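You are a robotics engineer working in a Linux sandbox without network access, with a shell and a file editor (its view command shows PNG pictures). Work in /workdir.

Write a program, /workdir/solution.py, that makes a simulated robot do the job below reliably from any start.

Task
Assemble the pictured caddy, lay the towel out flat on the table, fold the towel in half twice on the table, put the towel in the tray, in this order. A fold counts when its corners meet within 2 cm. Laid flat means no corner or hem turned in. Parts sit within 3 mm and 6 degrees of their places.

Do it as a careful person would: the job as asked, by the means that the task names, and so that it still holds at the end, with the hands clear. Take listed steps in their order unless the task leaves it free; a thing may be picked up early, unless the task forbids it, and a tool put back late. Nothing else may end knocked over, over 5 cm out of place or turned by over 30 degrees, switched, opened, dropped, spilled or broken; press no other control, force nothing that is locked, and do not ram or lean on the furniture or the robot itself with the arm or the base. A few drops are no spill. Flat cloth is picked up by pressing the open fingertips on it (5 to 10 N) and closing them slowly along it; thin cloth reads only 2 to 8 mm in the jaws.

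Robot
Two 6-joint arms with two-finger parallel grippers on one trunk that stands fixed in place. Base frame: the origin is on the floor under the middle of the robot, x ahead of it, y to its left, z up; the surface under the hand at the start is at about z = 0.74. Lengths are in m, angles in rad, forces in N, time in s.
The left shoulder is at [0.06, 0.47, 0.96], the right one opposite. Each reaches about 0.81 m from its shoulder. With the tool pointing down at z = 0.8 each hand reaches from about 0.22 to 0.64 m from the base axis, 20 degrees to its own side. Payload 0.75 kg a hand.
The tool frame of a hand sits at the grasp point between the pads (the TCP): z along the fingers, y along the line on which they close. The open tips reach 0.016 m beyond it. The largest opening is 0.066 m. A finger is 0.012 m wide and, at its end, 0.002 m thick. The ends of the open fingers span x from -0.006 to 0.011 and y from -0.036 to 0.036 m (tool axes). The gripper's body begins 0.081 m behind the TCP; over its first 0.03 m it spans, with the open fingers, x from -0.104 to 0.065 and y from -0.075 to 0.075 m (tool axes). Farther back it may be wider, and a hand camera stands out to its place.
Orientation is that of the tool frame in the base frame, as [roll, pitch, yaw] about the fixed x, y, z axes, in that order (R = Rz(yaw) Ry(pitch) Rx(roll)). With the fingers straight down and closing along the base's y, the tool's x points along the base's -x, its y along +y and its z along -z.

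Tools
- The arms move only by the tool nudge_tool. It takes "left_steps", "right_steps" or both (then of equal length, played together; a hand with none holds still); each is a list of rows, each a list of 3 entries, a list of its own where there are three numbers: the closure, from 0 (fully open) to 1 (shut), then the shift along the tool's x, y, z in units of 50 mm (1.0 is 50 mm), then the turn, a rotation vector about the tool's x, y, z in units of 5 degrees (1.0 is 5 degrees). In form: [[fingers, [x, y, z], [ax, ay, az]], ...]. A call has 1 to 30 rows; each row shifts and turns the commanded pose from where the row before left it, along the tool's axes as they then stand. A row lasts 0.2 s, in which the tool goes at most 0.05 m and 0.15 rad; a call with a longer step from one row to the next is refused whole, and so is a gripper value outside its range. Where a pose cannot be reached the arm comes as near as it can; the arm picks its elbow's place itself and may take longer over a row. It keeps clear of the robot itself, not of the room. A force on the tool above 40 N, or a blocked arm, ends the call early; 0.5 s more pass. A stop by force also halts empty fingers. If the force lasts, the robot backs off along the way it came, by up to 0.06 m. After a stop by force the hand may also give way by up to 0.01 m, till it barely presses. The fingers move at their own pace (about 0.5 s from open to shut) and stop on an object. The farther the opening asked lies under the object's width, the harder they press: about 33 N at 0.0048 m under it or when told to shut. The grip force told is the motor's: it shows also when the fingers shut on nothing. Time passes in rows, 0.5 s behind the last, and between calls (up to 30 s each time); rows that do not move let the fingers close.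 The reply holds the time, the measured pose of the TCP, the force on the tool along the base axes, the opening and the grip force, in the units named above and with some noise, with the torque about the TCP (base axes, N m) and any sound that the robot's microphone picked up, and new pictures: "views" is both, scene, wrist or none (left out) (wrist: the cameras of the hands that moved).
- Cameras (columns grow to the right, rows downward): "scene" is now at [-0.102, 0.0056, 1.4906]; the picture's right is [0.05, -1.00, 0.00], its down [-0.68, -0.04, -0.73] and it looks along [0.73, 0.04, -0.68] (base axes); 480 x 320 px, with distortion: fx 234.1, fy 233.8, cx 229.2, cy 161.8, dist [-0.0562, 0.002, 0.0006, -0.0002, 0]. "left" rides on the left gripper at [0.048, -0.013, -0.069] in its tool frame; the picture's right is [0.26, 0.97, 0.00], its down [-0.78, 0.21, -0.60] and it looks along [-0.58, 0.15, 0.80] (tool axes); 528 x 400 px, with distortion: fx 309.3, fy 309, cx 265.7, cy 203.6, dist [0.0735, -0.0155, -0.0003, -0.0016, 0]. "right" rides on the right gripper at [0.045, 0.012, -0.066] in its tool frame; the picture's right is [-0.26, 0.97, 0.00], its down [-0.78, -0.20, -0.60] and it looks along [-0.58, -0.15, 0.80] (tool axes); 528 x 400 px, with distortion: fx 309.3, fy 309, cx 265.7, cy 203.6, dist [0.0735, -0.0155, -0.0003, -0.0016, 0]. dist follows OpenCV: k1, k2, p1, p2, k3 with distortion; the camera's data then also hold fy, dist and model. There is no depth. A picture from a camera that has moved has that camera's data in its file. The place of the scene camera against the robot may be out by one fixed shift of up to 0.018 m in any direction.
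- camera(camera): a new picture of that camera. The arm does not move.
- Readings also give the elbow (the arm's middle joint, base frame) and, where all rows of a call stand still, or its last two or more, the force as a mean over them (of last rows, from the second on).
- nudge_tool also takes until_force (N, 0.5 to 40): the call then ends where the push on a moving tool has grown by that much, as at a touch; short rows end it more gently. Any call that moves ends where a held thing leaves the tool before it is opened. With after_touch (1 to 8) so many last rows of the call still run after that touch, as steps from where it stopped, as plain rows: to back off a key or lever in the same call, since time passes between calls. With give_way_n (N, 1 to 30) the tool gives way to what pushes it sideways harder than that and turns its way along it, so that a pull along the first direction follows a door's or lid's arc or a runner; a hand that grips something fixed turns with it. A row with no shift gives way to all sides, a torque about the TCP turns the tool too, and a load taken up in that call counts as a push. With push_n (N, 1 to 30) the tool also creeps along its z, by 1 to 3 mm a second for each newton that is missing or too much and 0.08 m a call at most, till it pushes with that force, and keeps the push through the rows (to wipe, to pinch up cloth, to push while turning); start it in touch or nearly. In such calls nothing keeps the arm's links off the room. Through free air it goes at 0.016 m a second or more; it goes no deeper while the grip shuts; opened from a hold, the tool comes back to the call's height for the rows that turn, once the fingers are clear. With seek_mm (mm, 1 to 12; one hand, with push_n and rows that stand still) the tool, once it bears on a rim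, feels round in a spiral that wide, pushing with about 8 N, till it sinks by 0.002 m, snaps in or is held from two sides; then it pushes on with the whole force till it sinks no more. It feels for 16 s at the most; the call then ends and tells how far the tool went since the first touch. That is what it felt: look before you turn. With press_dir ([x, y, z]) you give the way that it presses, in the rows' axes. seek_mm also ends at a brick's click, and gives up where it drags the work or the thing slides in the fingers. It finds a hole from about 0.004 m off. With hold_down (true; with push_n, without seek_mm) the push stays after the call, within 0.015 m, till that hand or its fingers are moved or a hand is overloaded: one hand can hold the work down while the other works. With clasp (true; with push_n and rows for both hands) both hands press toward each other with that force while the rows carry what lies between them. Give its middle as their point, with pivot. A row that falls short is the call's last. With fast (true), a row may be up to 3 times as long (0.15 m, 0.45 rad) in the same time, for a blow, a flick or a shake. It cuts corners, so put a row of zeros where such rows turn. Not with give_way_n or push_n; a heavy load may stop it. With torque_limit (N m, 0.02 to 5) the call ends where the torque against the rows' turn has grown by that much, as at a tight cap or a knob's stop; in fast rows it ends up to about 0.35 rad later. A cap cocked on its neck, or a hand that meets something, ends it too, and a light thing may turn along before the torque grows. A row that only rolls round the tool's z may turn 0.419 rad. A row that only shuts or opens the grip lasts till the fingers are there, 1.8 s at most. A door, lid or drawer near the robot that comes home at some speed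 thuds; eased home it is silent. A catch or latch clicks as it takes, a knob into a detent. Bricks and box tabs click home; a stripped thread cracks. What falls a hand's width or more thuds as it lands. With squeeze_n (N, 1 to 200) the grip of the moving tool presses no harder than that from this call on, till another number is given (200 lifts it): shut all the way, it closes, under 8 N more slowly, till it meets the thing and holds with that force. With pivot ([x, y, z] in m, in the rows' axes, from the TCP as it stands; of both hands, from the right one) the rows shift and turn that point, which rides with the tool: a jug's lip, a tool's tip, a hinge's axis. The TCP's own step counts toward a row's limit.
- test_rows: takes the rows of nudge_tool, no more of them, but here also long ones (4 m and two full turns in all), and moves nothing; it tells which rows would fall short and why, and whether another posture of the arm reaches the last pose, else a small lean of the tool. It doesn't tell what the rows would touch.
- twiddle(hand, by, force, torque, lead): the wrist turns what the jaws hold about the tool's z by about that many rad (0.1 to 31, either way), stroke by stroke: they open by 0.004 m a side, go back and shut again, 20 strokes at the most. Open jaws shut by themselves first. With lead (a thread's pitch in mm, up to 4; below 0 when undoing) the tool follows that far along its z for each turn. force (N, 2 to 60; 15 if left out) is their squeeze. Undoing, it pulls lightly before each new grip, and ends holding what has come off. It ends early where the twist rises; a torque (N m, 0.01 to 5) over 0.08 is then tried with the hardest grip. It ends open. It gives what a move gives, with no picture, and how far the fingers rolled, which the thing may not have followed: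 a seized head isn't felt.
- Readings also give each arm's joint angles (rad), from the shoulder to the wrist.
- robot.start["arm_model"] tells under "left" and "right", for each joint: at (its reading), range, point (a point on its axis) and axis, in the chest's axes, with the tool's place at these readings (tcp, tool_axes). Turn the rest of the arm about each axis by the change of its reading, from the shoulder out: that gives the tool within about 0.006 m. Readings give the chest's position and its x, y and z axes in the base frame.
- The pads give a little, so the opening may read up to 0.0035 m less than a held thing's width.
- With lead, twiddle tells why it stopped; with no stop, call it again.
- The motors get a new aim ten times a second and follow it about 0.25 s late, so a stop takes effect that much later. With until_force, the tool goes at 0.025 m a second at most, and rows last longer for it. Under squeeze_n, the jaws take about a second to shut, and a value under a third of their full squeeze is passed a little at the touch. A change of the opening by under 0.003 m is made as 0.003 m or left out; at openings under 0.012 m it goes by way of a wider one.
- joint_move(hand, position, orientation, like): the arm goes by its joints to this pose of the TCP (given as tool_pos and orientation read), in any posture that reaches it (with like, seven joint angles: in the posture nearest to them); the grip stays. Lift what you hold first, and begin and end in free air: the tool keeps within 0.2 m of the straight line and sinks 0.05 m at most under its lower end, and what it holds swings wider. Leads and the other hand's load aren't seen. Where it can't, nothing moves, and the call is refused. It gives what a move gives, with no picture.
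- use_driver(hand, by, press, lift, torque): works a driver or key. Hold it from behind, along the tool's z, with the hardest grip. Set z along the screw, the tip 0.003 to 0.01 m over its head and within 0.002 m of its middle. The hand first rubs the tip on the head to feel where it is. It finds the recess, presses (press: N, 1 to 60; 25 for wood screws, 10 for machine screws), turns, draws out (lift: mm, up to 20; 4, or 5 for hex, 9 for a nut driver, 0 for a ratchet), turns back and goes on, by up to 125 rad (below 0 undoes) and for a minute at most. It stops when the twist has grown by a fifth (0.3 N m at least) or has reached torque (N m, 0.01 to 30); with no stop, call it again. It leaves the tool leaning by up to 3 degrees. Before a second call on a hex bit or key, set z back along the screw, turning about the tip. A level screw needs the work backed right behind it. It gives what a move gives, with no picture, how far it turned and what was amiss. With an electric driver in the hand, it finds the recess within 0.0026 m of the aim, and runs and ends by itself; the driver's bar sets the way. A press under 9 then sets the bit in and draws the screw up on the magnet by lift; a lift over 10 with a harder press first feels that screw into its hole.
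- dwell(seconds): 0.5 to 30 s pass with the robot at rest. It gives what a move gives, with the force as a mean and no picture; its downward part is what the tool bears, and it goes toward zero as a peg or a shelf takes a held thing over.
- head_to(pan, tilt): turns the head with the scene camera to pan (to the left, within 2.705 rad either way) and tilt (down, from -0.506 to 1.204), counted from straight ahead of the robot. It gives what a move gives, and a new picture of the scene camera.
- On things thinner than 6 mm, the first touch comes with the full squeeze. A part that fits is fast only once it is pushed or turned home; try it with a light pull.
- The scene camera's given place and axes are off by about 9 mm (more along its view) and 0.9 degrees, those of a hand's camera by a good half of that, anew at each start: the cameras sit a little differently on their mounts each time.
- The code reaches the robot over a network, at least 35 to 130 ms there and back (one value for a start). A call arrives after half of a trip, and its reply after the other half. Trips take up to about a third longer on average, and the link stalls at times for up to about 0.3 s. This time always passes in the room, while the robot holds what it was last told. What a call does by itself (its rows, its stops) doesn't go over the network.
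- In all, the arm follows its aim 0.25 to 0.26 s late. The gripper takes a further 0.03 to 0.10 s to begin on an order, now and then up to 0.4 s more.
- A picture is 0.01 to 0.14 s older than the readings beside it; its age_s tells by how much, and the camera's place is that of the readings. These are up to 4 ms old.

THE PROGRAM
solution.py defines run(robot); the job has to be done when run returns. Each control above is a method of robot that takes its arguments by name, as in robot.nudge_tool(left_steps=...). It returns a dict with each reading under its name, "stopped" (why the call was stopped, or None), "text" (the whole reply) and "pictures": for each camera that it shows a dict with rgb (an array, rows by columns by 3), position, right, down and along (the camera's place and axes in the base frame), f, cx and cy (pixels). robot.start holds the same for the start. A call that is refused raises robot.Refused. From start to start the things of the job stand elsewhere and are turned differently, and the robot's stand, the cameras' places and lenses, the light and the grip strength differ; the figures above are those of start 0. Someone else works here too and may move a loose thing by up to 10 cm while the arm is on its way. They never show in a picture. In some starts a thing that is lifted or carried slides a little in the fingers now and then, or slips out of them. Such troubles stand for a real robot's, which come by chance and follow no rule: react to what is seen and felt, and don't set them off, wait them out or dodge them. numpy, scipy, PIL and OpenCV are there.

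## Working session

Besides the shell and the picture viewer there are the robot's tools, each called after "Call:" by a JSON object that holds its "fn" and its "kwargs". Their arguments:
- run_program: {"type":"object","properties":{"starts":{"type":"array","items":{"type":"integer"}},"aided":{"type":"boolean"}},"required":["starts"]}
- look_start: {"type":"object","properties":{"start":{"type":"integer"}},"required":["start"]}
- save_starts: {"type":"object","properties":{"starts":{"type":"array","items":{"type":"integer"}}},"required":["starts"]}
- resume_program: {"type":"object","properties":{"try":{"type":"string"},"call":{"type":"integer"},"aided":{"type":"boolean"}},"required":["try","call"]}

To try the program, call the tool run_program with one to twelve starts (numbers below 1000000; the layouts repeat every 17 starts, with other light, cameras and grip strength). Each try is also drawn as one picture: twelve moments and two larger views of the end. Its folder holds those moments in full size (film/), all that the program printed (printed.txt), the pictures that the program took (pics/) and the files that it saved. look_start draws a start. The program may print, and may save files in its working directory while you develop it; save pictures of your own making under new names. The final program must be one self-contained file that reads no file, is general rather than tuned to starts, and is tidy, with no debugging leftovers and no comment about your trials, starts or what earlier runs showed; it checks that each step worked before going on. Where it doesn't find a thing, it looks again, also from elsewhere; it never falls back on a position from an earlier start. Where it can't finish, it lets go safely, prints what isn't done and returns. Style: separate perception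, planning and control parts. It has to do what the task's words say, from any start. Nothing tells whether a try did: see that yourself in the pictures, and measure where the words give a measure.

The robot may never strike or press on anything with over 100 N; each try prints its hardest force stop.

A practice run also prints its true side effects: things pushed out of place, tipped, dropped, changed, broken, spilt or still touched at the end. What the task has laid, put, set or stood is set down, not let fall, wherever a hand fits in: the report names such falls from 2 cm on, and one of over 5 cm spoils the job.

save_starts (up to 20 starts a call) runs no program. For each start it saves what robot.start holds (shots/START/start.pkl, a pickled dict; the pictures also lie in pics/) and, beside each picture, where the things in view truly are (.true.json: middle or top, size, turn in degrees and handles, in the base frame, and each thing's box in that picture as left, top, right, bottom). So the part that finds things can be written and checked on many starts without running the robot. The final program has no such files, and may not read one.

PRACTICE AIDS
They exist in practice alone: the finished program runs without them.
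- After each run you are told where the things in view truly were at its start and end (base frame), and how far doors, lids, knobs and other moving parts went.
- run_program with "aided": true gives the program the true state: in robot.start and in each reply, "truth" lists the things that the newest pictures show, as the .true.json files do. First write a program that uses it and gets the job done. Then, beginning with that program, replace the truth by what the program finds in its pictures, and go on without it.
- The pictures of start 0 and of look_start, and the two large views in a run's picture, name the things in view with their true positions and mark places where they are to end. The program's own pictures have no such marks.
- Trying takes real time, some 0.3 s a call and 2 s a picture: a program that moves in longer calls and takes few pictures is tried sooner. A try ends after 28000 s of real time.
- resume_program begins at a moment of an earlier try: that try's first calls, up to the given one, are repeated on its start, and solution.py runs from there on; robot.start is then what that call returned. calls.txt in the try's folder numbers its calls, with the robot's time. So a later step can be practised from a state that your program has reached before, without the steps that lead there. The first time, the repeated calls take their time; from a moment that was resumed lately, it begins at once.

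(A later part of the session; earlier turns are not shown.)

```bash
cd /workdir && cat src/20_fit.py src/22_things.py
```

```text
# ======================================================================================
# Perception: pictures, and fitting shapes of known size to their edges
# ======================================================================================

FINE = 4  # searches that reach no more pixels than this go by any edge, wider ones by colour
WOOD, WHITE = (0.0, 0.0), (-0.2, -0.27)  # colours, counted from that of the table top
TEAL, OLIVE, YELLOW = (-0.95, -0.18), (-0.27, 0.2), (-0.12, 0.11)


def tones(rgb):
    """Per pixel: two log colour ratios, which hardly change with the light, and log brightness."""
    logs = np.log(rgb + 8)
    return np.dstack([logs[..., 0] - logs[..., 1], logs[..., 1] - logs[..., 2], logs.mean(2)])


def sample(image, pixels):
    pixels = np.asarray(pixels, np.float32)
    return cv2.remap(image, pixels[..., 0], pixels[..., 1], cv2.INTER_LINEAR,
                     borderMode=cv2.BORDER_REPLICATE)


def lookup(mask, pixels, outside=False):
    """The values of a mask at the pixels nearest to the given ones."""
    column, row = np.moveaxis(np.clip(np.round(pixels), -1, 9999).astype(int), -1, 0)
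    inside = (column >= 0) & (row >= 0) & (column < mask.shape[1]) & (row < mask.shape[0])
    return np.where(inside, mask[row * inside, column * inside], outside)


def disc(radius):
    return cv2.getStructuringElement(cv2.MORPH_ELLIPSE, (2 * radius + 1, 2 * radius + 1))


def grown(mask, radius):
    return cv2.dilate(mask.astype(np.uint8), disc(radius)) > 0


def shrunk(mask, radius):
    return cv2.erode(mask.astype(np.uint8), disc(radius)) > 0


def fill_hull(image, pixels, value=1):
    hull = cv2.convexHull(np.round(np.clip(pixels, -4000, 4000)).astype(np.int32))
    cv2.fillConvexPoly(image, hull, value)


class Camera:
    """A camera's lens, its colour cast and the error of its mount."""

    def __init__(self, picture, model=None, joints=None, width=None):
        self.model = model
        self.seat = stated_pose(picture)  # on the tool, or in the room for the scene camera
        self.mount = Unknown(0.02, 0.02, 0.02, 0.012, 0.012, 0.018)
        if model:
            self.seat, self.mount = inverse(model.tool(joints)) @ self.seat, model.mount
        self.focal = np.array([picture["f"], picture["fy"]])
        self.centre = np.array([picture["cx"], picture["cy"]])
        self.distortion = np.array(picture["dist"], float)
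        self.wood = np.zeros(3, np.float32)
        self.wood = wood_tone(View(self, picture, joints, width))

    def pose(self):
        return self.seat @ small_pose(self.mount.value)

    def project(self, local):
        x, y = np.moveaxis(local[..., :2] / np.maximum(local[..., 2:], 1e-3), -1, 0)
        k1, k2, p1, p2, _ = self.distortion
        r2 = np.minimum(x * x + y * y, 2.5)
        gain = 1 + k1 * r2 + k2 * r2 * r2
        bent = [x * gain + 2 * p1 * x * y + p2 * (r2 + 2 * x * x),
                y * gain + 2 * p2 * x * y + p1 * (r2 + 2 * y * y)]
        return np.stack(bent, -1) * self.focal + self.centre

    def rays(self, pixels):
        plain = (np.asarray(pixels, float).reshape(-1, 1, 2) - self.centre) / self.focal
        flat = cv2.undistortPoints(plain, np.eye(3), self.distortion).reshape(-1, 2)
        return unit(np.c_[flat, np.ones(len(flat))])


def stated_pose(picture):
    """The camera's pose as the robot reports it."""
    u, _, v = np.linalg.svd(np.column_stack([picture[k] for k in ("right", "down", "along")]))
    return pose(u @ v, picture["position"])


def finger_lines(camera_side, side):
    """The back, end and inner edge of one finger as its hand's camera sees them: three lines
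    in the tool frame, with y counted from the pad."""
    if side == camera_side:
        corner, end, back = [9.8, 2.2, 13.4], [[9.8, 0.9, 13.4], [-0.3, 0.9, 13.9]], [0.193, 0.456, -1]
    else:
        corner, end, back = [8.9, 0.2, 15.3], [[8.9, -0.7, 15.3], [-1.4, -0.7, 15.1]], [0.221, 0.367, -1]
    corner, end, back, inner = np.array(corner), np.array(end), np.array(back), np.array([-0.345, 0.093, -1])
    return [np.array(line) * [1, side, 1] / 1000 for line in
            ([corner + 30 * back, corner + 2 * back], end, [end[1] + 2 * inner, end[1] + 35 * inner])]


class View:
    """One picture. Its pose follows the calibration of the camera that took it."""

    def __init__(self, camera, picture, joints=None, width=None):
        self.camera, self.joints, self.width = camera, joints, width
        self.rgb = picture["rgb"]
        self.smooth = cv2.GaussianBlur(self.rgb.astype(np.float32), (0, 0), 0.8)
        self.tones = tones(self.smooth) - camera.wood
        if camera.wood.any():
            self.tones[(self.smooth[..., 0] > 248) & (self.smooth[..., 2] > 200), :2] = WHITE  # overexposed
        self.clear = self.unhidden()

    def tool(self):
        return np.eye(4) if self.joints is None else self.camera.model.tool(self.joints)

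    def pose(self):
        return self.tool() @ self.camera.pose()

    def eye(self):
        return self.pose()[:3, 3]

    def project(self, points):
        """Pixels of points in the base frame; those behind the camera land far outside."""
        local = apply(inverse(self.pose()), points)
        return np.where(local[..., 2:] > 0.005, self.camera.project(local), -1e4)

    def rays(self, pixels):
        return self.camera.rays(pixels) @ self.pose()[:3, :3].T

    def on_level(self, pixels, z):
        rays, eye = self.rays(pixels), self.eye()
        return eye + rays * ((z - eye[2]) / np.minimum(rays[:, 2:], -1e-6))

    def unhidden(self):
        """Mask of the pixels that show neither the black arms nor this hand's fingers."""
        value = cv2.GaussianBlur(self.rgb.max(2), (0, 0), 1.0)
        dark = (value < 0.27 * np.percentile(value, 90)) & (self.tones[..., 0] > -0.5)
        hidden = grown(shrunk(dark, 2 if self.joints is None else 5), 2 if self.joints is None else 5)
        hidden = hidden.astype(np.uint8)
        if self.joints is not None:
            for side in (1, -1):
                back, end, inner = finger_lines(np.sign(self.camera.seat[1, 3]), side)
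                points = np.vstack([back, end, inner, 2 * back[0] - back[1], 2 * inner[1] - inner[0]])
                fill_hull(hidden, self.project(apply(self.tool(), points + [0, side * self.width / 2, 0])))
        hidden[[0, 1, -1]] = hidden[:, [0, -1]] = 1
        return ~grown(hidden, 2 if self.joints is None else 4)

    def likeness(self, colour, tolerance):
        """From 1 where a pixel has this colour to 0 where it is far from it."""
        offset = (self.tones[..., :2] - np.float32(colour)) / tolerance
        return np.exp(-0.5 * (offset**2).sum(2))


def wood_tone(view):
    """The colour of the table top in this picture: the commonest warm colour on it."""
    grid = np.stack(np.meshgrid(np.arange(0.33, 0.75, 0.005), np.arange(-0.9, 0.36, 0.005), [TABLE]), -1)
    pixels = view.project(grid.reshape(-1, 3))
    colours = sample(view.tones, pixels[lookup(view.clear, pixels)][None])[0, :, :2]
    centre = np.median(colours[colours[:, 0] > np.percentile(colours[:, 0], 70)], 0)
    for _ in range(4):
        centre = colours[np.linalg.norm(colours - centre, axis=1) < 0.1].mean(0)
    return np.float32([*centre, 0])


class Shape:
    """A thing's form: convex solids that make its outline, and rims that show inside it. The
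    solids of a shape without rims are stacked along z, and their outlines show on each other."""

    def __init__(self, colour, solids, rims=()):
        self.colour, self.solids, self.rims = colour, solids, rims
        self.points = np.vstack(solids or [np.zeros(3)])
        self.middle = (self.points.min(0) + self.points.max(0)) / 2

    def foreign(self, colours):
        """How unlike this thing some colours are; a thing without a colour is black."""
        if self.colour is None:
            return np.maximum(colours[..., 2], 4.0)
        return np.linalg.norm(colours[..., :2] - self.colour, axis=-1)


class Body:
    """A shape at a pose, in the room or (held) in the frame of the tool that looks at it. The
    pose is uncertain by a turn round its middle and a shift, along the axes of that frame."""

    RESTING = (1e-5, 1e-5, 0.3, 0.03, 0.03, 1e-6)
    FREE = (0.1, 0.1, 0.1, 0.005, 0.005, 0.004)

    def __init__(self, shape, origin, spread=RESTING, held=False):
        self.shape, self.origin, self.held = shape, origin, held
        self.error = Unknown(*spread)
        self.support, self.shown, self.clarity = 0.0, 0, 0.0

    def pose(self, view=None):
        middle = apply(self.origin, self.shape.middle)
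        frame = shifted(small_pose(self.error.value) @ shifted(self.origin, -middle), middle)
        return view.tool() @ frame if self.held and view else frame

    def loose(self, spread=FREE):
        return Body(self.shape, self.pose(), spread, self.held)

    def fixed(self):
        return self.loose((1e-6,) * 6)

    def may_show(self, view):
        """Mask of the pixels at which this body can be seen."""
        return view.clear

    @property
    def place(self):
        return self.pose()[:3, 3]

    @property
    def middle(self):
        return apply(self.pose(), self.shape.middle)

    @property
    def yaw(self):
        return bearing(self.pose()[:3, 0])


class Finger(Body):
    """One finger of a hand, as seen by that hand's camera."""

    def __init__(self, view, side):
        lines = [line[::-side] for line in finger_lines(np.sign(view.camera.seat[1, 3]), side)]
        super().__init__(Shape(None, [], lines), np.eye(4), (0.003,) * 3 + (0.0002,) * 3, held=True)
        self.camera, self.side = view.camera, side

    def pose(self, view=None):
        return super().pose(view) @ pose(position=(0, self.side * view.width / 2, 0))

    def may_show(self, view):
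        return np.full(view.clear.shape, view.camera is self.camera)


def spaced(line, pixels, spacing):
    """Evenly spaced points along a line in space whose vertices show at these pixels."""
    run = np.r_[0, np.cumsum(np.minimum(np.linalg.norm(np.diff(pixels, axis=0), axis=1), 900))]
    stations = np.arange(spacing / 2, run[-1] - 0.5, spacing)
    return tuple(np.stack([np.interp(stations + ahead, run, c) for c in line.T], -1) for ahead in (0, 0.5))


class Edges:
    """The edges of one body that a view should show, and where they are found in it."""

    def __init__(self, view, body, others, spacing):
        self.view, self.body = view, body
        frame = body.pose(view)
        to_camera = inverse(view.pose()) @ frame
        cover = np.zeros(view.clear.shape, np.uint8)
        for other in others:
            if other is not body and self.covers(other):
                for solid in other.shape.solids:
                    pixels = view.project(apply(other.pose(view), solid))
                    if (pixels > -1e4).all():
                        fill_hull(cover, pixels)
        free = body.may_show(view) & ~grown(cover, 3)
        own, eye = np.zeros_like(cover), inverse(to_camera)[2, 3]
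        lines = [(line, not body.shape.solids, free) for line in body.shape.rims]
        for solid in sorted(body.shape.solids, key=lambda solid: abs(eye - np.clip(eye, solid[:, 2].min(), solid[:, 2].max()))):
            local = apply(to_camera, solid)
            if (local[:, 2] > 0.005).all():
                order = cv2.convexHull(np.float32(local[:, :2] / local[:, 2:]), returnPoints=False)[:, 0]
                lines.append((solid[np.r_[order, order[0]]], True, free & ~grown(own, 1) if own.any() else free))
                fill_hull(own, view.camera.project(local))
        found = [(np.zeros((0, 3)), np.zeros((0, 2)), np.zeros((0, 2)), np.zeros(0, bool))]
        for line, outline, visible in lines:
            points, ahead = spaced(line, view.project(apply(frame, line)), spacing)
            pixels = view.project(apply(frame, points))
            along = unit(view.project(apply(frame, ahead)) - pixels)
            normals = np.c_[along[:, 1], -along[:, 0]]
            at_outline = ~lookup(own, pixels + 2 * normals).astype(bool) | (not outline) & (lookup(own, pixels - 2 * normals) == 0)
            keep = lookup(visible, pixels) & ((at_outline == outline) | (not body.shape.rims))
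            found.append((points[keep], pixels[keep], normals[keep], at_outline[keep] & outline))
        self.points, self.pixels, self.normals, self.outline = map(np.concatenate, zip(*found))
        self.free = free

    def covers(self, other):
        """Whether the other body is the one in front where the two overlap in the picture."""
        if not (other.shape.solids and self.body.shape.solids):
            return not self.body.held
        view, eye = self.view, self.view.eye()
        ranges = []
        for body in (other, self.body):
            points = apply(body.pose(view), body.shape.points)
            ranges.append((points[:, 2].min(), points[:, 2].max(), length(points.mean(0) - eye)))
        (low, high, far), (own_low, own_high, own_far) = ranges
        if low > own_low + 0.003 or own_low > low + 0.003:
            return low > own_low or (high > own_high + 0.003 and far < own_far)
        return high > own_high + 0.01 or far < own_far

    def profiles(self, image, steps):
        """What an image shows on lines across the edges."""
        across = self.pixels[:, None] + steps[:, None] * self.normals[:, None]
        along = self.normals[:, None, ::-1] * [1, -1]
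        return sum(sample(image, across + k * along) for k in (-1.5, 0, 1.5)) / 3

    def contrast(self, steps):
        """How sharply the picture changes between each of these steps and the next but one."""
        profile = self.profiles(self.view.smooth, steps)
        slope = (profile[:, 2:] - profile[:, :-2]) / (profile.mean((1, 2), keepdims=True) + 13)
        grey = slope.mean(2, keepdims=True)
        return np.linalg.norm(0.4 * grey + 1.2 * (slope - grey), axis=2)

    def search(self, reach):
        """Moves each point to the best edge within `reach` pixels across it."""
        self.weights = np.zeros(len(self.points))
        if not len(self.points):
            return self
        steps = np.arange(-reach - 1.5, reach + 1.6, 0.5)
        across = self.pixels[:, None] + steps[:, None] * self.normals[:, None]
        if reach > FINE:
            foreign = self.body.shape.foreign(self.profiles(self.view.tones, steps))
            change = (foreign[:, 2:] - foreign[:, :-2]) * self.outline[:, None]
        else:
            change = self.contrast(steps)
        before, middle, after = change[:, :-2], change[:, 1:-1], change[:, 2:]
        steps, across = steps[2:-2], across[:, 2:-2]
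        peaks = (middle > before) & (middle >= after) & (middle > 0.015) & lookup(self.free, across)
        merit = peaks * np.sqrt(np.clip(middle, 0, 0.15)) * np.exp(-0.8 * (steps / reach)**2)
        best = np.arange(len(merit)), merit.argmax(1)
        bend = np.minimum(before[best] - 2 * middle[best] + after[best], -1e-6)
        offset = steps[best[1]] + np.clip(0.25 * (before[best] - after[best]) / bend, -0.25, 0.25)
        self.pixels = self.pixels + offset[:, None] * self.normals
        self.weights = peaks[best] * np.clip(middle[best] / 0.06, 0, 1)
        return self

    def relative(self):
        return inverse(self.view.pose()) @ self.body.pose(self.view)

    def residuals(self):
        seen = self.view.camera.project(apply(self.relative(), self.points))
        return ((seen - self.pixels) * self.normals).sum(1)

    def slopes(self, unknowns):
        """Derivatives of the residuals by the numbers in these unknowns."""
        camera, relative, step = self.view.camera, self.relative(), 1e-5
        local = apply(relative, self.points)
        seen = camera.project(local)
        pull = np.stack([((camera.project(local + step * axis) - seen) * self.normals).sum(1)
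                         for axis in np.eye(3)], 1) / step
        back = inverse(relative)
        involved = [self.body.error, camera.mount] + (camera.model.unknowns if camera.model else [])
        twists = []
        for unknown in unknowns:
            for i in range(len(unknown.value)):
                motion = np.eye(4)
                if unknown in involved:
                    unknown.value[i] += step
                    motion = self.relative() @ back
                    unknown.value[i] -= step
                twists.append([motion[2, 1], motion[0, 2], motion[1, 0], *motion[:3, 3]])
        return np.c_[np.cross(local, pull), pull] @ np.array(twists).T / step


def fit(views, bodies, reaches, others=(), calibrate=()):
    """Moves the bodies, and the unknowns in `calibrate`, till their edges lie on those in the
    views. Each body then tells how many points of its edges are `shown` in the views, and as
    `support` the share of them that was found there."""
    unknowns = [body.error for body in bodies] + list(calibrate)
    spread = np.concatenate([unknown.spread for unknown in unknowns])
    everything = list(bodies) + list(others)
    for reach in reaches:
        spacing = 5 if reach <= 6 else 9
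        matches = [Edges(view, body, everything, spacing).search(reach) for view in views for body in bodies]
        useful = [edges for edges in matches if edges.weights.any()]
        if not useful:
            break
        slopes = np.vstack([edges.slopes(unknowns) for edges in useful]) * spread
        weights = np.concatenate([edges.weights for edges in useful])
        residuals = np.concatenate([edges.residuals() for edges in useful])
        values = np.concatenate([unknown.value for unknown in unknowns]) / spread
        noise, change = max(reach / 4, 0.6), np.zeros(len(values))
        for scale in (2 * noise, 1.5 * noise, noise, noise):
            trust = weights / (1 + ((residuals + slopes @ change) / scale)**2) / (2 * noise)**2
            change = -np.linalg.solve(slopes.T @ (slopes * trust[:, None]) + np.eye(len(values)),
                                      slopes.T @ (trust * residuals) + values)
        for unknown, part in zip(unknowns, np.split(change * spread, np.cumsum([len(u.value) for u in unknowns]))):
            unknown.value += part
    for body in bodies:
        own = [edges for edges in matches if edges.body is body and len(edges.points)]
        hits = [(np.abs(edges.residuals()) < 1.3) & (edges.weights > 0) for edges in own]
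        hits = np.concatenate(hits + [np.zeros(5, bool)])
        body.support, body.shown = float(hits.mean()), len(hits) - 5
    return matches


def scan(views, bodies, unknown, reach, others=()):
    """Tries many values for the six numbers of an unknown, and takes those at which the bodies'
    edges meet the most contrast, within `reach` pixels. Returns how much that stands out."""
    matches = [Edges(view, body, [*bodies, *others], 6) for view in views for body in bodies]
    matches = [edges for edges in matches if len(edges.points)]
    if not matches:
        return 0.0
    contrast = np.vstack([edges.contrast(np.arange(-reach - 0.5, reach + 0.6, 0.5)) for edges in matches])
    evidence = np.sqrt(np.clip(contrast / 0.08, 0, 1))
    evidence -= gaussian_filter1d(evidence, 10, axis=1)
    slopes = np.float32(np.vstack([edges.slopes([unknown]) for edges in matches]) * unknown.spread)
    random, best, points = np.random.default_rng(0), np.zeros((1, 6)), np.arange(len(slopes))
    for scale, blur, count in ((1.0, 4, 1200), (0.4, 3, 600), (0.2, 2, 400), (0.08, 1, 300)):
        trials = np.vstack([best, best[np.arange(count) % len(best)] + scale * random.normal(size=(count, 6))])
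        columns = np.clip(2 * (np.float32(trials) @ slopes.T + reach) + 0.5, 0, 4 * reach).astype(int)
        scores = gaussian_filter1d(evidence, blur, axis=1)[points, columns].sum(1) / (len(points) + 20)
        scores -= 0.001 * (trials**2).sum(1)
        best = trials[np.argsort(-scores)[:6]]
    unknown.value += best[0] * unknown.spread
    return float(scores.max())
# ======================================================================================
# Perception: the rigid things
# ======================================================================================

def outline(half_x, half_y, z, radius=0.0, x=0.0):
    """A level, closed line: a rectangle with rounded corners, or a circle."""
    points = []
    for quarter, (sx, sy) in enumerate(((1, 1), (-1, 1), (-1, -1), (1, -1))):
        for angle in (quarter + np.linspace(0, 1, 9 if radius else 1)) * np.pi / 2:
            points.append([x + sx * (half_x - radius), sy * (half_y - radius), z] + radius * heading(angle))
    return np.array(points + points[:1])


def circle(radius, z, x=0.0):
    return outline(radius, radius, z, radius, x)


def prism(half_x, half_y, low, high, radius=0.0, x=0.0):
    return np.vstack([outline(half_x, half_y, z, radius, x) for z in (low, high)])


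def rounded_box(half_x, half_y, height, bevel, radius=None):
    """A box whose level edges are rounded by `bevel`, and its upright ones by `radius`."""
    rings = []
    for angle in np.linspace(0, np.pi / 2, 4):
        inset, rise = bevel * (1 - np.cos(angle)), bevel * (1 - np.sin(angle))
        rings.append(prism(half_x - inset, half_y - inset, rise, height - rise, (radius or bevel) - inset + 1e-5))
    return np.vstack(rings)


TRAY_SIZE, TRAY_FLOOR = np.array([0.31, 0.24, 0.029]), 0.004
TRAY = Shape(WHITE, [rounded_box(0.155, 0.12, TRAY_SIZE[2], 0.002, 0.02)])
BOARD_HEIGHT = 0.008
BOARD = Shape(YELLOW, [rounded_box(0.095, 0.09, 0.009, 0.0034, 0.008)])
CADDY_FLOOR, CADDY_TOP, WELL_X, RING_X = 0.0145, 0.0215, -0.0347, 0.0477
CADDY = Shape(WHITE,
              [rounded_box(0.0817, 0.038, CADDY_FLOOR, 0.0034), prism(0.0464, 0.035, CADDY_FLOOR, CADDY_TOP, x=WELL_X),
               prism(0.031, 0.031, CADDY_FLOOR, CADDY_TOP, 0.031, RING_X)],
              [outline(0.0414, 0.03, CADDY_TOP, x=WELL_X), outline(0.0464, 0.035, CADDY_TOP, x=WELL_X),
               circle(0.0275, CADDY_TOP, RING_X), circle(0.031, CADDY_TOP, RING_X)])
CUP = Shape(TEAL, [prism(0.026, 0.026, 0, 0.05, 0.026)], [circle(0.026, 0.05), circle(0.023, 0.05)])
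SOAP = Shape(OLIVE, [rounded_box(0.0337, 0.022, 0.024, 0.004)])
GRID = Shape(WHITE, [prism(0.039, 0.028, 0.0188, 0.0198)],
             [np.array([[x, -0.024, 0.0198], [x, 0.024, 0.0198]]) for x in np.arange(-0.033, 0.034, 0.006)])
BRUSH = Shape(WOOD, [np.vstack([circle(radius / 1000, z / 1000) for radius, z in part]) for part in (
    ((17.5, 0), (14, 23)), ((19, 23), (19, 31), (11, 37)), ((9.3, 37), (8, 57)),
    ((8, 57), (12, 63), (13, 70), (12, 78), (8, 84)))])
LEAFLET = Shape(WHITE, [np.array([[x, y, z] for x, z in ((0, 0), (0.135, 0.265), (0.139, 0.263), (0.004, 0)) for y in (-0.21, 0.21)])])
TABLE_EDGE = Shape(WOOD, [], [np.linspace([0.0, 0.0, 0.0], [0.0, -1.0, 0.0], 40)])


class Chart:
    """A map of a part of the table, seen from straight above."""

    def __init__(self, low, high, cell):
        self.low, self.cell = np.array(low[:2], float), cell
        xs, ys = (np.arange(a, b, cell) for a, b in zip(low[:2], high[:2]))
        self.xy = np.stack(np.meshgrid(xs, ys, indexing="ij"), -1)
        self.shape = self.xy.shape[:2]

    def cells(self, points):
        """Column and row of points."""
        return ((np.asarray(points)[..., :2] - self.low) / self.cell)[..., ::-1]

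    def places(self, cells):
        return np.asarray(cells, float)[..., ::-1] * self.cell + self.low

    def pixels(self, view, z):
        return view.project(np.dstack([self.xy, np.full(self.shape, z)]))

    def merge(self, views, images, z, least=False):
        """The mean (or the least) of what the views' images show at height z, and how many
        views show it."""
        pixels = [self.pixels(view, z) for view in views]
        seen = np.array([lookup(view.clear, own) for view, own in zip(views, pixels)])
        values = np.array([sample(image.astype(np.float32), own) for image, own in zip(images, pixels)])
        count = np.float32(seen.sum(0))
        if least:
            return values.min(0, where=seen, initial=1e6) * (count > 0), count
        return (values * seen).sum(0) / np.maximum(count, 1), count

    def match(self, evidence, line, yaws, margin):
        """Where a footprint fits best, with evidence inside it and none in a margin round it.
        Returns the score (1 at best), the place and the yaw."""
        half = int((np.linalg.norm(line[:, :2], axis=1).max() + margin) / self.cell) + 2
        best = (-np.inf, None, None)
        for yaw in yaws:
            inside = np.zeros((2 * half + 1,) * 2, np.uint8)
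            fill_hull(inside, (line @ rot_z(yaw).T)[:, 1::-1] / self.cell + half)
            rim = grown(inside, round(margin / self.cell)) & (inside == 0)
            template = np.float32(inside / inside.sum() - rim / rim.sum()) / 2
            scores = cv2.filter2D(np.float32(evidence), -1, template, borderType=cv2.BORDER_CONSTANT)
            _, score, _, cell = cv2.minMaxLoc(scores)
            if score > best[0]:
                best = (score, self.places(cell), yaw)
        return best


def whiteness(view):
    """0 on the wood, 1 on white and grey things."""
    return np.clip(view.tones[..., :2] @ np.float32(WHITE) / np.dot(WHITE, WHITE), 0, 1)


def spot(views, chart, images, line, z, yaws, margin):
    """A first guess at a thing's place, from images that are 1 on it and 0 elsewhere."""
    share, count = chart.merge(views, images, z)
    return chart.match((2 * share - 1) * (count > 0), line, yaws, margin)


def spot_tray(views):
    chart = Chart((0.2, -0.7), (0.85, 0.35), 0.005)
    images = [view.likeness(WHITE, 0.11) > 0.5 for view in views]
    score, xy, yaw = spot(views, chart, images, outline(0.155, 0.12, 0), TABLE + 0.02,
                          np.radians(np.arange(-90, 90, 4)), 0.02)
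    return Body(TRAY, pose(rot_z(yaw), point(xy, TABLE))) if score > 0.4 else None


def spot_table_edges(views):
    """The near and the left edge of the table, as bodies whose x axis points off the table."""
    chart = Chart((0.1, -0.8), (0.75, 0.85), 0.004)
    share, count = chart.merge(views, [view.likeness(WOOD, 0.11) > 0.5 for view in views], TABLE)
    wood, seen = share > 0.5, count > 0
    near = np.argmin(np.cumsum(wood.sum(1) / np.maximum(seen.sum(1), 20) - 0.2))
    left = np.argmax(np.cumsum(wood[near:].sum(0) / np.maximum(seen[near:].sum(0), 20) - 0.2))
    x, y = chart.xy[near, left]
    return (Body(TABLE_EDGE, pose(rot_z(np.pi), (x, y - 1.04, TABLE)), (1e-5, 1e-5, 0.03, 0.03, 1e-5, 1e-6)),
            Body(TABLE_EDGE, pose(rot_z(np.pi / 2), (x + 0.04, y, TABLE)), (1e-5, 1e-5, 0.03, 1e-5, 0.03, 1e-6)))


def spot_leaflet(view):
    """The leaflet that leans behind the tray, by the wood beside and in front of it."""
    def border(gap):
        bottom = [[-gap, y, max(gap, 0) * 0] if gap > 0 else [-0.45 * gap, y, -0.89 * gap] for y in np.linspace(-0.2, 0.2, 12)]
        return bottom + [[0.45 * rise, side * (0.21 + gap), 0.89 * rise] for rise in np.linspace(0.01, 0.1, 6) for side in (1, -1)]

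    white, best = np.float32(whiteness(view)), (0.3, None)
    places = np.stack(np.meshgrid(np.arange(0.6, 0.95, 0.008), np.arange(-0.6, 0.1, 0.008), [TABLE]), -1).reshape(-1, 1, 3)
    for yaw in np.arange(-0.4, 0.41, 0.04):
        inside, outside = (sample(white, view.project(places + np.array(border(gap)) @ rot_z(yaw).T)) for gap in (-0.008, 0.012))
        scores = (inside - outside).mean(1)
        if scores.max() > best[0]:
            best = scores.max(), Body(LEAFLET, pose(rot_z(yaw), places[scores.argmax(), 0]))
    return best[1]
```

```bash
cd /workdir && cat src/23_parts.py src/52_caddy.py src/50_task.py
```

```text
# ======================================================================================
# Perception: the parts of the caddy
# ======================================================================================

def inside_footprint(body, places, margin):
    """Whether places on the table lie under a body, or within a margin of it."""
    corners = np.float32(apply(body.pose(), body.shape.points)[:, :2])
    hull = cv2.convexHull(corners)[:, 0]
    sides = unit(np.roll(hull, -1, 0) - hull)
    normals = np.c_[sides[:, 1], -sides[:, 0]]
    return (places[..., :2] @ normals.T - (hull * normals).sum(1)).max(-1) < margin


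def lying(shape, middle, rotation, level):
    """The pose in which a shape has its middle over a place and its lowest point on a level."""
    points = np.vstack([shape.points, shape.points * [1, 1, 0]]) - shape.middle
    return pose(rotation, point(middle, level - (points @ rotation.T)[:, 2].min()) - rotation @ shape.middle)


def refine(views, guess, others, reach=20, spread=Body.FREE):
    """The body near a guess whose edges fit those in the views."""
    body = guess.loose(spread)
    scan(views, [body], body.error, reach, others)
    body = body.loose(spread)
    fit(views, [body], [3, 2, 2], others)
    body.clarity = scan(views, [body], Unknown(*np.zeros(6)), 10, others)
    return body


def bristliness(view):
    """1 where a picture shows small patches that are much darker than the wood round them."""
    light, wood = view.tones[..., 2], np.float32((view.likeness(WOOD, 0.06) > 0.5) & view.clear)
    level = cv2.blur(light * wood, (81, 81)) / np.maximum(cv2.blur(wood, (81, 81)), 0.01)
    dark = np.minimum(cv2.morphologyEx(light, cv2.MORPH_CLOSE, disc(9)), level) - light
    return np.clip(dark / 0.25 - 0.6, 0, 1) * (view.tones[..., 1] > -0.1)


class PartFinder:
    """Finds the caddy and its parts in views of the table."""

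    def __init__(self, views, fixtures, bare, middle):
        self.views, self.others = views, list(fixtures)
        self.chart = Chart(middle - 0.34, middle + 0.34, 0.003)
        self.open = bare(self.chart.xy)
        for body in fixtures:
            self.open &= ~inside_footprint(body, self.chart.xy, 0.0)

    def spot(self, images, line, height, yaws, margin):
        share, count = self.chart.merge(self.views, images, TABLE + height)
        return self.chart.match(np.where(self.open & (count > 0), 2 * share - 1, -1), line, yaws, margin)[1:]

    def resting(self, shape, middle, rotation, spread):
        """A guess that has its middle over a place, and lies about as high as on the board."""
        return Body(shape, lying(shape, middle, rotation, TABLE + BOARD_HEIGHT / 2), spread)

    def best(self, guesses, spread=Body.FREE, keep=3):
        """The body that fits best, from some guesses. The search for other things then leaves it out."""
        guesses = sorted(guesses, key=lambda guess: -scan(self.views, [guess], guess.error, 24, self.others))[:keep]
        body = max((refine(self.views, guess, self.others, 10, spread) for guess in guesses), key=lambda body: body.clarity)
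        self.others.append(body)
        return body

    def board(self):
        images = [view.likeness(YELLOW, 0.07) > 0.4 for view in self.views]
        xy, yaw = self.spot(images, outline(0.095, 0.09, 0), BOARD_HEIGHT, np.radians(np.arange(0, 180, 4)), 0.02)
        return Body(BOARD, pose(rot_z(yaw), point(xy, TABLE)))

    def caddy(self, before=None):
        """If the caddy was seen before, its ring still points the same way."""
        images = [np.maximum(whiteness(view), view.likeness(OLIVE, 0.07)) for view in self.views]
        xy, yaw = self.spot(images, outline(0.082, 0.038, 0), 0.018, np.radians(np.arange(0, 180, 4)), 0.012)
        spread = (1e-5, 1e-5, 0.04, 0.004, 0.004, 1e-6)
        yaws = [yaw, yaw + np.pi] if before is None else [before.yaw + wrap(yaw - before.yaw, np.pi)]
        caddy = self.best([Body(CADDY, pose(rot_z(yaw), point(xy, TABLE)), spread) for yaw in yaws], spread)
        self.open &= ~inside_footprint(caddy, self.chart.xy, 0.006)
        return caddy

    def cup(self):
        xy, _ = self.spot([view.likeness(TEAL, 0.4) > 0.3 for view in self.views], circle(0.026, 0), 0.045, [0], 0.012)
        rotations = [np.eye(3)] + [rot_z(yaw) @ rot_y(tilt) for yaw in np.arange(8) * np.pi / 4 for tilt in (0.27, np.pi / 2)]
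        cup = self.best([self.resting(CUP, xy, rotation, (0.08, 0.08, 0.25, 0.006, 0.006, 0.003)) for rotation in rotations])
        self.open &= ~inside_footprint(cup, self.chart.xy, 0.006)
        return cup

    def block(self, shape, images, half_x, half_y):
        xy, yaw = self.spot(images, outline(half_x, half_y, 0), 0.027, np.radians(np.arange(0, 180, 6)), 0.01)
        rotations = [np.eye(3)] + [turn(0.2 * heading(way)) for way in yaw + np.arange(4) * np.pi / 2]
        block = self.best([self.resting(shape, xy, rotation @ rot_z(yaw), (0.05, 0.05, 0.07, 0.003, 0.003, 0.003))
                           for rotation in rotations])
        self.open &= ~inside_footprint(block, self.chart.xy, 0.004)
        return block

    def soap(self):
        return self.block(SOAP, [view.likeness(OLIVE, 0.09) > 0.4 for view in self.views], 0.034, 0.022)

    def grid(self):
        return self.block(GRID, [whiteness(view) for view in self.views], 0.04, 0.028)

    def brush(self):
        share, count = self.chart.merge(self.views, [bristliness(view) for view in self.views], TABLE + 0.019)
        evidence, guesses = share * self.open * count / (count + 1), []
        for _ in range(2):
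            _, xy, _ = self.chart.match(evidence, circle(0.017, 0), [0], 0.015)
            evidence[np.linalg.norm(self.chart.xy - xy, axis=-1) < 0.05] = 0
            guesses.append(self.resting(BRUSH, xy + [0.005, 0], np.eye(3), (0.01, 0.01, 1e-5, 0.008, 0.008, 0.003)))
            for tilt, yaw in itertools.product((1.1, 1.68), np.arange(16) * np.pi / 8):
                rotation = rot_z(yaw) @ rot_y(tilt)
                guesses.append(self.resting(BRUSH, xy + 0.03 * rotation[:2, 2], rotation, (0.05, 0.05, 0.13, 0.005, 0.005, 0.003)))
        return self.best(guesses)
# ======================================================================================
# The task: the caddy
# ======================================================================================

TRACKED = (0.04, 0.04, 0.05, 0.004, 0.004, 0.0015)   # how far a thing may lie from where it was last seen
STANDING = (1e-5, 1e-5, 0.02, 0.002, 0.002, 0.0007)  # the same for the caddy
IN_HAND = (0.03, 0.08, 0.02, 0.003, 0.0005, 0.002)   # and for a part between the fingers
CLEAR = 0.07  # the least clarity of a body that is truly there


class Assembly:
    """Puts the parts into the caddy with the right hand."""

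    def __init__(self, place):
        self.place, self.rig, self.arm = place, place.rig, place.rig.right
        self.caddy = self.fixtures = self.load = self.taken_at = None
        self.bodies, self.seated = {}, {}

    def others(self, *without):
        return [body for body in [self.caddy, *self.fixtures, *self.bodies.values()] if body not in without]

    def room(self, *without):
        return Room(self.arm.model, self.others(*without))

    def survey(self, swerve=0.0):
        """Finds the caddy and all parts, from above."""
        self.place.rest(self.arm, opening=OPENING)
        overview, middle = self.rig.look(), np.array([0.52, self.place.tray.place[1] - 0.28])
        views = [overview]
        for x, side in ((0.35, 1), (0.49, 1), (0.63, 1), (0.63, -1), (0.49, -1), (0.35, -1)):
            target = np.array([x, middle[1] + 0.04 * side, TABLE])
            tool = gaze(self.arm.camera.pose(), target + [-0.1 - 0.3 * (x - 0.35), 0.08 * side, 0.29], target, swerve)
            views += self.rig.play(self.arm.plan().goto(tool), look=True)
        self.fixtures = [self.place.tray, self.place.leaflet]
        finder = PartFinder(views, self.fixtures, self.place.bare, middle)
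        self.fixtures.append(finder.board())
        self.caddy = finder.caddy(self.caddy)
        self.bodies = {part: Body(part.shape, self.caddy.pose() @ frame) for part, frame in self.seated.items()}
        finder.others += self.bodies.values()
        for part, find in ((PARTS[1], finder.cup), (PARTS[2], finder.soap), (PARTS[0], finder.grid), (PARTS[3], finder.brush)):
            if part not in self.seated:
                self.bodies[part] = find()

    def go(self, tool, room, opening=None, look=False):
        """Takes the hand, with its load, over the things on the table to a pose."""
        arm = self.arm
        points = gripper_points(max(arm.width, opening or 0))
        if self.load:
            points = np.vstack([points, apply(self.load.pose(), np.vstack([self.load.shape.points, self.load.shape.points * [1, 1, 0]]))])
        joints = arm.model.solve(tool)
        if joints is None:
            raise Failure("a place by the caddy is out of reach")
        up, over = room.route(arm.joints, joints, points)
        motion = arm.plan().line(arm.model.tool(up), 0.1).swing(over, opening=opening).line(tool, 0.1)
        return self.rig.play(motion, look=look)

    def backed_off(self, tool):
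        for back in (0.07, 0.055, 0.04):
            if comfortable(self.arm.model.solve(behind := tool @ pose(position=(back / 4, 0, -back)))):
                return behind
        return shifted(tool, 0.03 * UP)

    def track(self, part, views):
        """Brings the pose of a part up to date."""
        body = self.bodies[part]
        body = self.bodies[part] = refine(views, body, self.others(body), 40, TRACKED)
        if body.clarity < CLEAR:
            raise Failure(f"the {part.name} is not where it was seen")
        return body

    def pick_up(self, part, hold, width, frame):
        arm, before = self.arm, self.bodies[part].pose()
        views = self.go(self.backed_off(frame @ inverse(hold)), self.room(), opening_for(width), look=True)
        body = self.track(part, views)
        change = body.pose()[:3, :3] @ before[:3, :3].T
        if part.is_round:
            change = turn(np.cross(before[:3, 2], body.pose()[:3, 2]))
        grip = inverse(hold)[2, 3] * UP
        rotation = change @ frame[:3, :3]
        frame = pose(rotation, apply(body.pose(), grip) - rotation @ grip + apply(frame, grip) - apply(before, grip))
        tool = frame @ inverse(hold)
        self.rig.play(arm.plan().line(tool @ pose(position=(0, 0, -0.03)), 0.1).line(tool, 0.05))
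        arm.settle(tool, 0.0015)
        self.rig.grip([arm], 0.0, 4)
        self.load, self.taken_at = Body(part.shape, hold, IN_HAND, held=True), arm.tool
        del self.bodies[part]
        self.rig.play(arm.plan().shift(0.02 * UP, 0.06))
        if abs(arm.width + 0.0015 - width) > 0.005:
            raise Failure(f"the {part.name} was not caught")

    def check_load(self, part, views):
        """Measures how the part lies in the fingers."""
        self.load = refine(views, self.load, [], 60, IN_HAND)
        if self.load.clarity < CLEAR:
            raise Failure(f"the {part.name} has slipped in the fingers")

    def tool_for(self, part, goal):
        """The tool pose, near the present one, that has the load at a twin of a pose."""
        held = self.arm.tool @ self.load.pose()
        spin = bearing((inverse(goal) @ held)[:3, 0])
        spin = spin if part.is_round else np.round(spin / np.pi) * np.pi
        return goal @ pose(rot_z(spin)) @ inverse(self.load.pose())

    def beside(self, tool):
        """A pose next to this one, from which the hand's camera sees the caddy past the load."""
        camera = tool @ self.arm.camera.pose()
        sight = camera[:3, :3] @ [0.45, -0.33, 1.0]
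        return shifted(tool, self.caddy.middle - camera[:3, 3] - sight * (self.caddy.middle - camera[:3, 3])[2] / sight[2])

    def insert(self, part, goal):
        """Sets the load into its seat."""
        arm, room = self.arm, self.room()
        top = max([TABLE + CADDY_TOP] + [apply(self.bodies[p].pose(), p.shape.points)[:, 2].max() for p in self.seated])
        hover = shifted(goal, (top + 0.018 - goal[2, 3]) * UP) @ inverse(self.load.pose())
        beside = self.beside(hover)
        views = self.go(beside if comfortable(arm.model.solve(beside)) else hover, room, look=True)
        self.check_load(part, views)
        before = self.caddy.pose()
        self.caddy = refine(views, self.caddy, [self.load, *self.bodies.values()], 25, STANDING)
        if self.caddy.clarity < CLEAR:
            raise Failure("the caddy is not where it was seen")
        goal = self.caddy.pose() @ inverse(before) @ goal
        above = shifted(goal, (part.sunk + 0.005) * UP)
        tool = self.tool_for(part, above)
        views = self.rig.play(arm.plan().line(shifted(tool, (arm.tool - tool)[2, 3] * UP), 0.1).line(tool, 0.05), look=True)
        self.check_load(part, views)
        arm.settle(self.tool_for(part, above), 0.0005)
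        tool = self.tool_for(part, goal)
        self.rig.play(arm.plan().line(shifted(tool, -0.001 * UP), 0.03))
        arm.settle(shifted(tool, -0.001 * UP), 0.0015)
        if arm.tool[2, 3] - tool[2, 3] > 0.004:
            raise Failure(f"the {part.name} does not go into its seat")

    def set_free(self, part):
        """Opens the fingers, backs off and looks where the part has come to rest."""
        arm, tool = self.arm, self.arm.tool
        self.bodies[part], self.load = Body(part.shape, tool @ self.load.pose()), None
        self.rig.grip([arm], opening_for(arm.width), 4)
        motion = arm.plan().line(tool @ pose(position=(0, 0, -0.03)), 0.06).line(self.backed_off(tool), 0.1)
        return self.rig.play(motion, look=True)

    def sits(self, part):
        """Whether a part is well within what is allowed of its seat."""
        frame = inverse(self.caddy.pose() @ part.seat) @ self.bodies[part].pose()
        offset = apply(frame, part.shape.middle) - part.shape.middle
        spin = 0.0 if part.is_round else wrap(bearing(frame[:3, 0]), np.pi)
        return length(offset[:2]) < 0.0023 and abs(offset[2]) < 0.003 and frame[2, 2] > np.cos(0.08) and abs(spin) < 0.07

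    def move(self, part):
        """Takes a part to its seat, or to a place from where it can be taken there."""
        body, goal = self.bodies[part], self.caddy.pose() @ part.seat
        if min(body.clarity, self.caddy.clarity) < CLEAR:
            raise Failure(f"the {part.name} or the caddy was not found")
        room = self.room(body)
        direct = room.transfer(part, body.pose(), goal)
        spots = [body.middle[:2] * [0, 1] + [x, y] for y in np.arange(0, -0.3, -0.04) for x in (0.5, 0.44)]
        hold, width, start, end = direct or room.stopover(part, body.pose(), goal, spots)
        self.pick_up(part, hold, width, start)
        if direct:
            self.insert(part, end)
        else:
            self.go(shifted(end @ inverse(hold), 0.015 * UP), room)
            self.rig.play(self.arm.plan().line(end @ inverse(hold), 0.03))
        views = self.set_free(part)
        if direct:
            self.caddy = refine(views, self.caddy, self.bodies.values(), 25, STANDING)
        self.track(part, views)
        if self.sits(part):
            self.seated[part] = inverse(self.caddy.pose()) @ self.bodies[part].pose()

    def put_back(self):
        """Sets whatever the hand holds down where it was taken, and raises the hand."""
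        arm = self.arm
        with contextlib.suppress(Failure):
            if self.load and arm.width > 0.01:
                self.go(shifted(self.taken_at, 0.015 * UP), self.room())
                self.rig.play(arm.plan().line(self.taken_at, 0.03))
        self.load = None
        self.rig.grip([arm], opening_for(arm.width), 4)
        self.rig.play(arm.plan().line(arm.model.tool(Room(arm.model, []).raised(arm.joints, gripper_points(OPENING), TABLE + 0.12)), 0.1))

    def assemble(self):
        self.survey()
        for part in PARTS:
            for attempt in range(6):
                if part in self.seated:
                    break
                try:
                    self.move(part)
                except Failure as failure:
                    report(failure)
                    self.put_back()
                    self.survey(0.5 * (-1)**attempt)
            if part not in self.seated:
                raise Failure(f"the {part.name} could not be put in its place")
        self.put_back()
        self.place.rest(self.arm, opening=OPENING)
# ======================================================================================
# The task: getting to know the robot and the table
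# ======================================================================================

class Workplace:
    """What is known about the table, and the means to learn it."""

    def __init__(self, rig):
        self.rig = rig
        self.tray = self.near_edge = self.left_edge = self.leaflet = None
        rig.left.model.floor = rig.right.model.floor = self.floor

    def rest(self, *arms, **changes):
        away = [arm for arm in arms if np.abs(arm.joints - resting_posture(arm.side)).max() > 0.1]
        if away:
            self.rig.play(*[arm.plan().swing(resting_posture(arm.side), 0.3, **changes) for arm in away])

    def bare(self, places, margin=0.004):
        """Whether these places lie on the table, and by a margin beside the tray."""
        points = np.concatenate([places[..., :2], np.full((*places.shape[:-1], 1), TABLE)], -1)
        near, left, tray = (apply(inverse(body.pose()), points) for body in (self.near_edge, self.left_edge, self.tray))
        beside = (np.abs(tray[..., :2]) > TRAY_SIZE[:2] / 2 + margin).any(-1)
        return (near[..., 0] < -0.004) & (left[..., 0] < -0.004) & beside

    def floor(self, places):
        """The heights that are safely above the table and the tray."""
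        over_tray = (np.abs(apply(inverse(self.tray.pose()), places)[..., :2]) < TRAY_SIZE[:2] / 2 + 0.05).all(-1)
        return TABLE + (TRAY_SIZE[2] + 0.004 if over_tray.any() else 0.012)

    def survey(self, arm, targets, low, high, count):
        postures = survey_postures(arm.model, arm.camera.pose(), targets, low, high, count)
        views = [self.rig.play(arm.plan().swing(q), look=True)[0] for q in shortest_tour(arm.joints, postures)]
        self.rest(arm)
        return views

    def calibrate(self):
        """Learns the errors of both arms and all cameras from pictures of the fingers, the tray
        and the table's edges."""
        rig, fingers = self.rig, []
        rig.aim_head()
        for arm in (rig.left, rig.right):
            view = arm.look()
            fingers += [Finger(view, 1), Finger(view, -1)]
            fit([view], fingers[-2:], [40, 30, 20, 12, 6, 4, 3], calibrate=[arm.model.mount])
        self.rest(rig.left, rig.right)
        overview = rig.look()
        tray = spot_tray([overview])
        near, left = spot_table_edges([overview])
        middle, corner = tray.place, np.array([near.place[0] + 0.05, left.place[1] - 0.05, TABLE])
        views = self.survey(rig.left, [middle + [0, 0.03, 0], corner, middle + [-0.08, 0.08, 0]],
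                            (0.22, middle[1] + 0.05, 0.99), (0.6, 0.45, 1.2), 9)
        views += self.survey(rig.right, [middle, middle + [-0.08, -0.25, 0], middle + [-0.05, -0.12, 0]],
                             (0.25, middle[1] - 0.45, 0.99), (0.6, middle[1] + 0.05, 1.2), 9)
        models = rig.left.model, rig.right.model
        unknowns = [unknown for model in models for unknown in model.unknowns]
        fit(views, [tray], [48, 40, 28], calibrate=[u for model in models for u in (model.offsets, model.stand)])
        fit(views, [tray] + fingers, [18, 10, 6], calibrate=unknowns)
        near, left = spot_table_edges(views)
        fit(views, [tray, near, left] + fingers, [14, 9, 6, 4, 3, 2, 2], calibrate=unknowns)
        landmarks = [body.fixed() for body in (tray, near, left)]
        scan([overview], landmarks, rig.camera.mount, 20)
        fit([overview], landmarks, [3, 2, 2], calibrate=[rig.camera.mount])
        self.tray, self.near_edge, self.left_edge = tray, near, left
        self.leaflet = spot_leaflet(overview)
        return views
```

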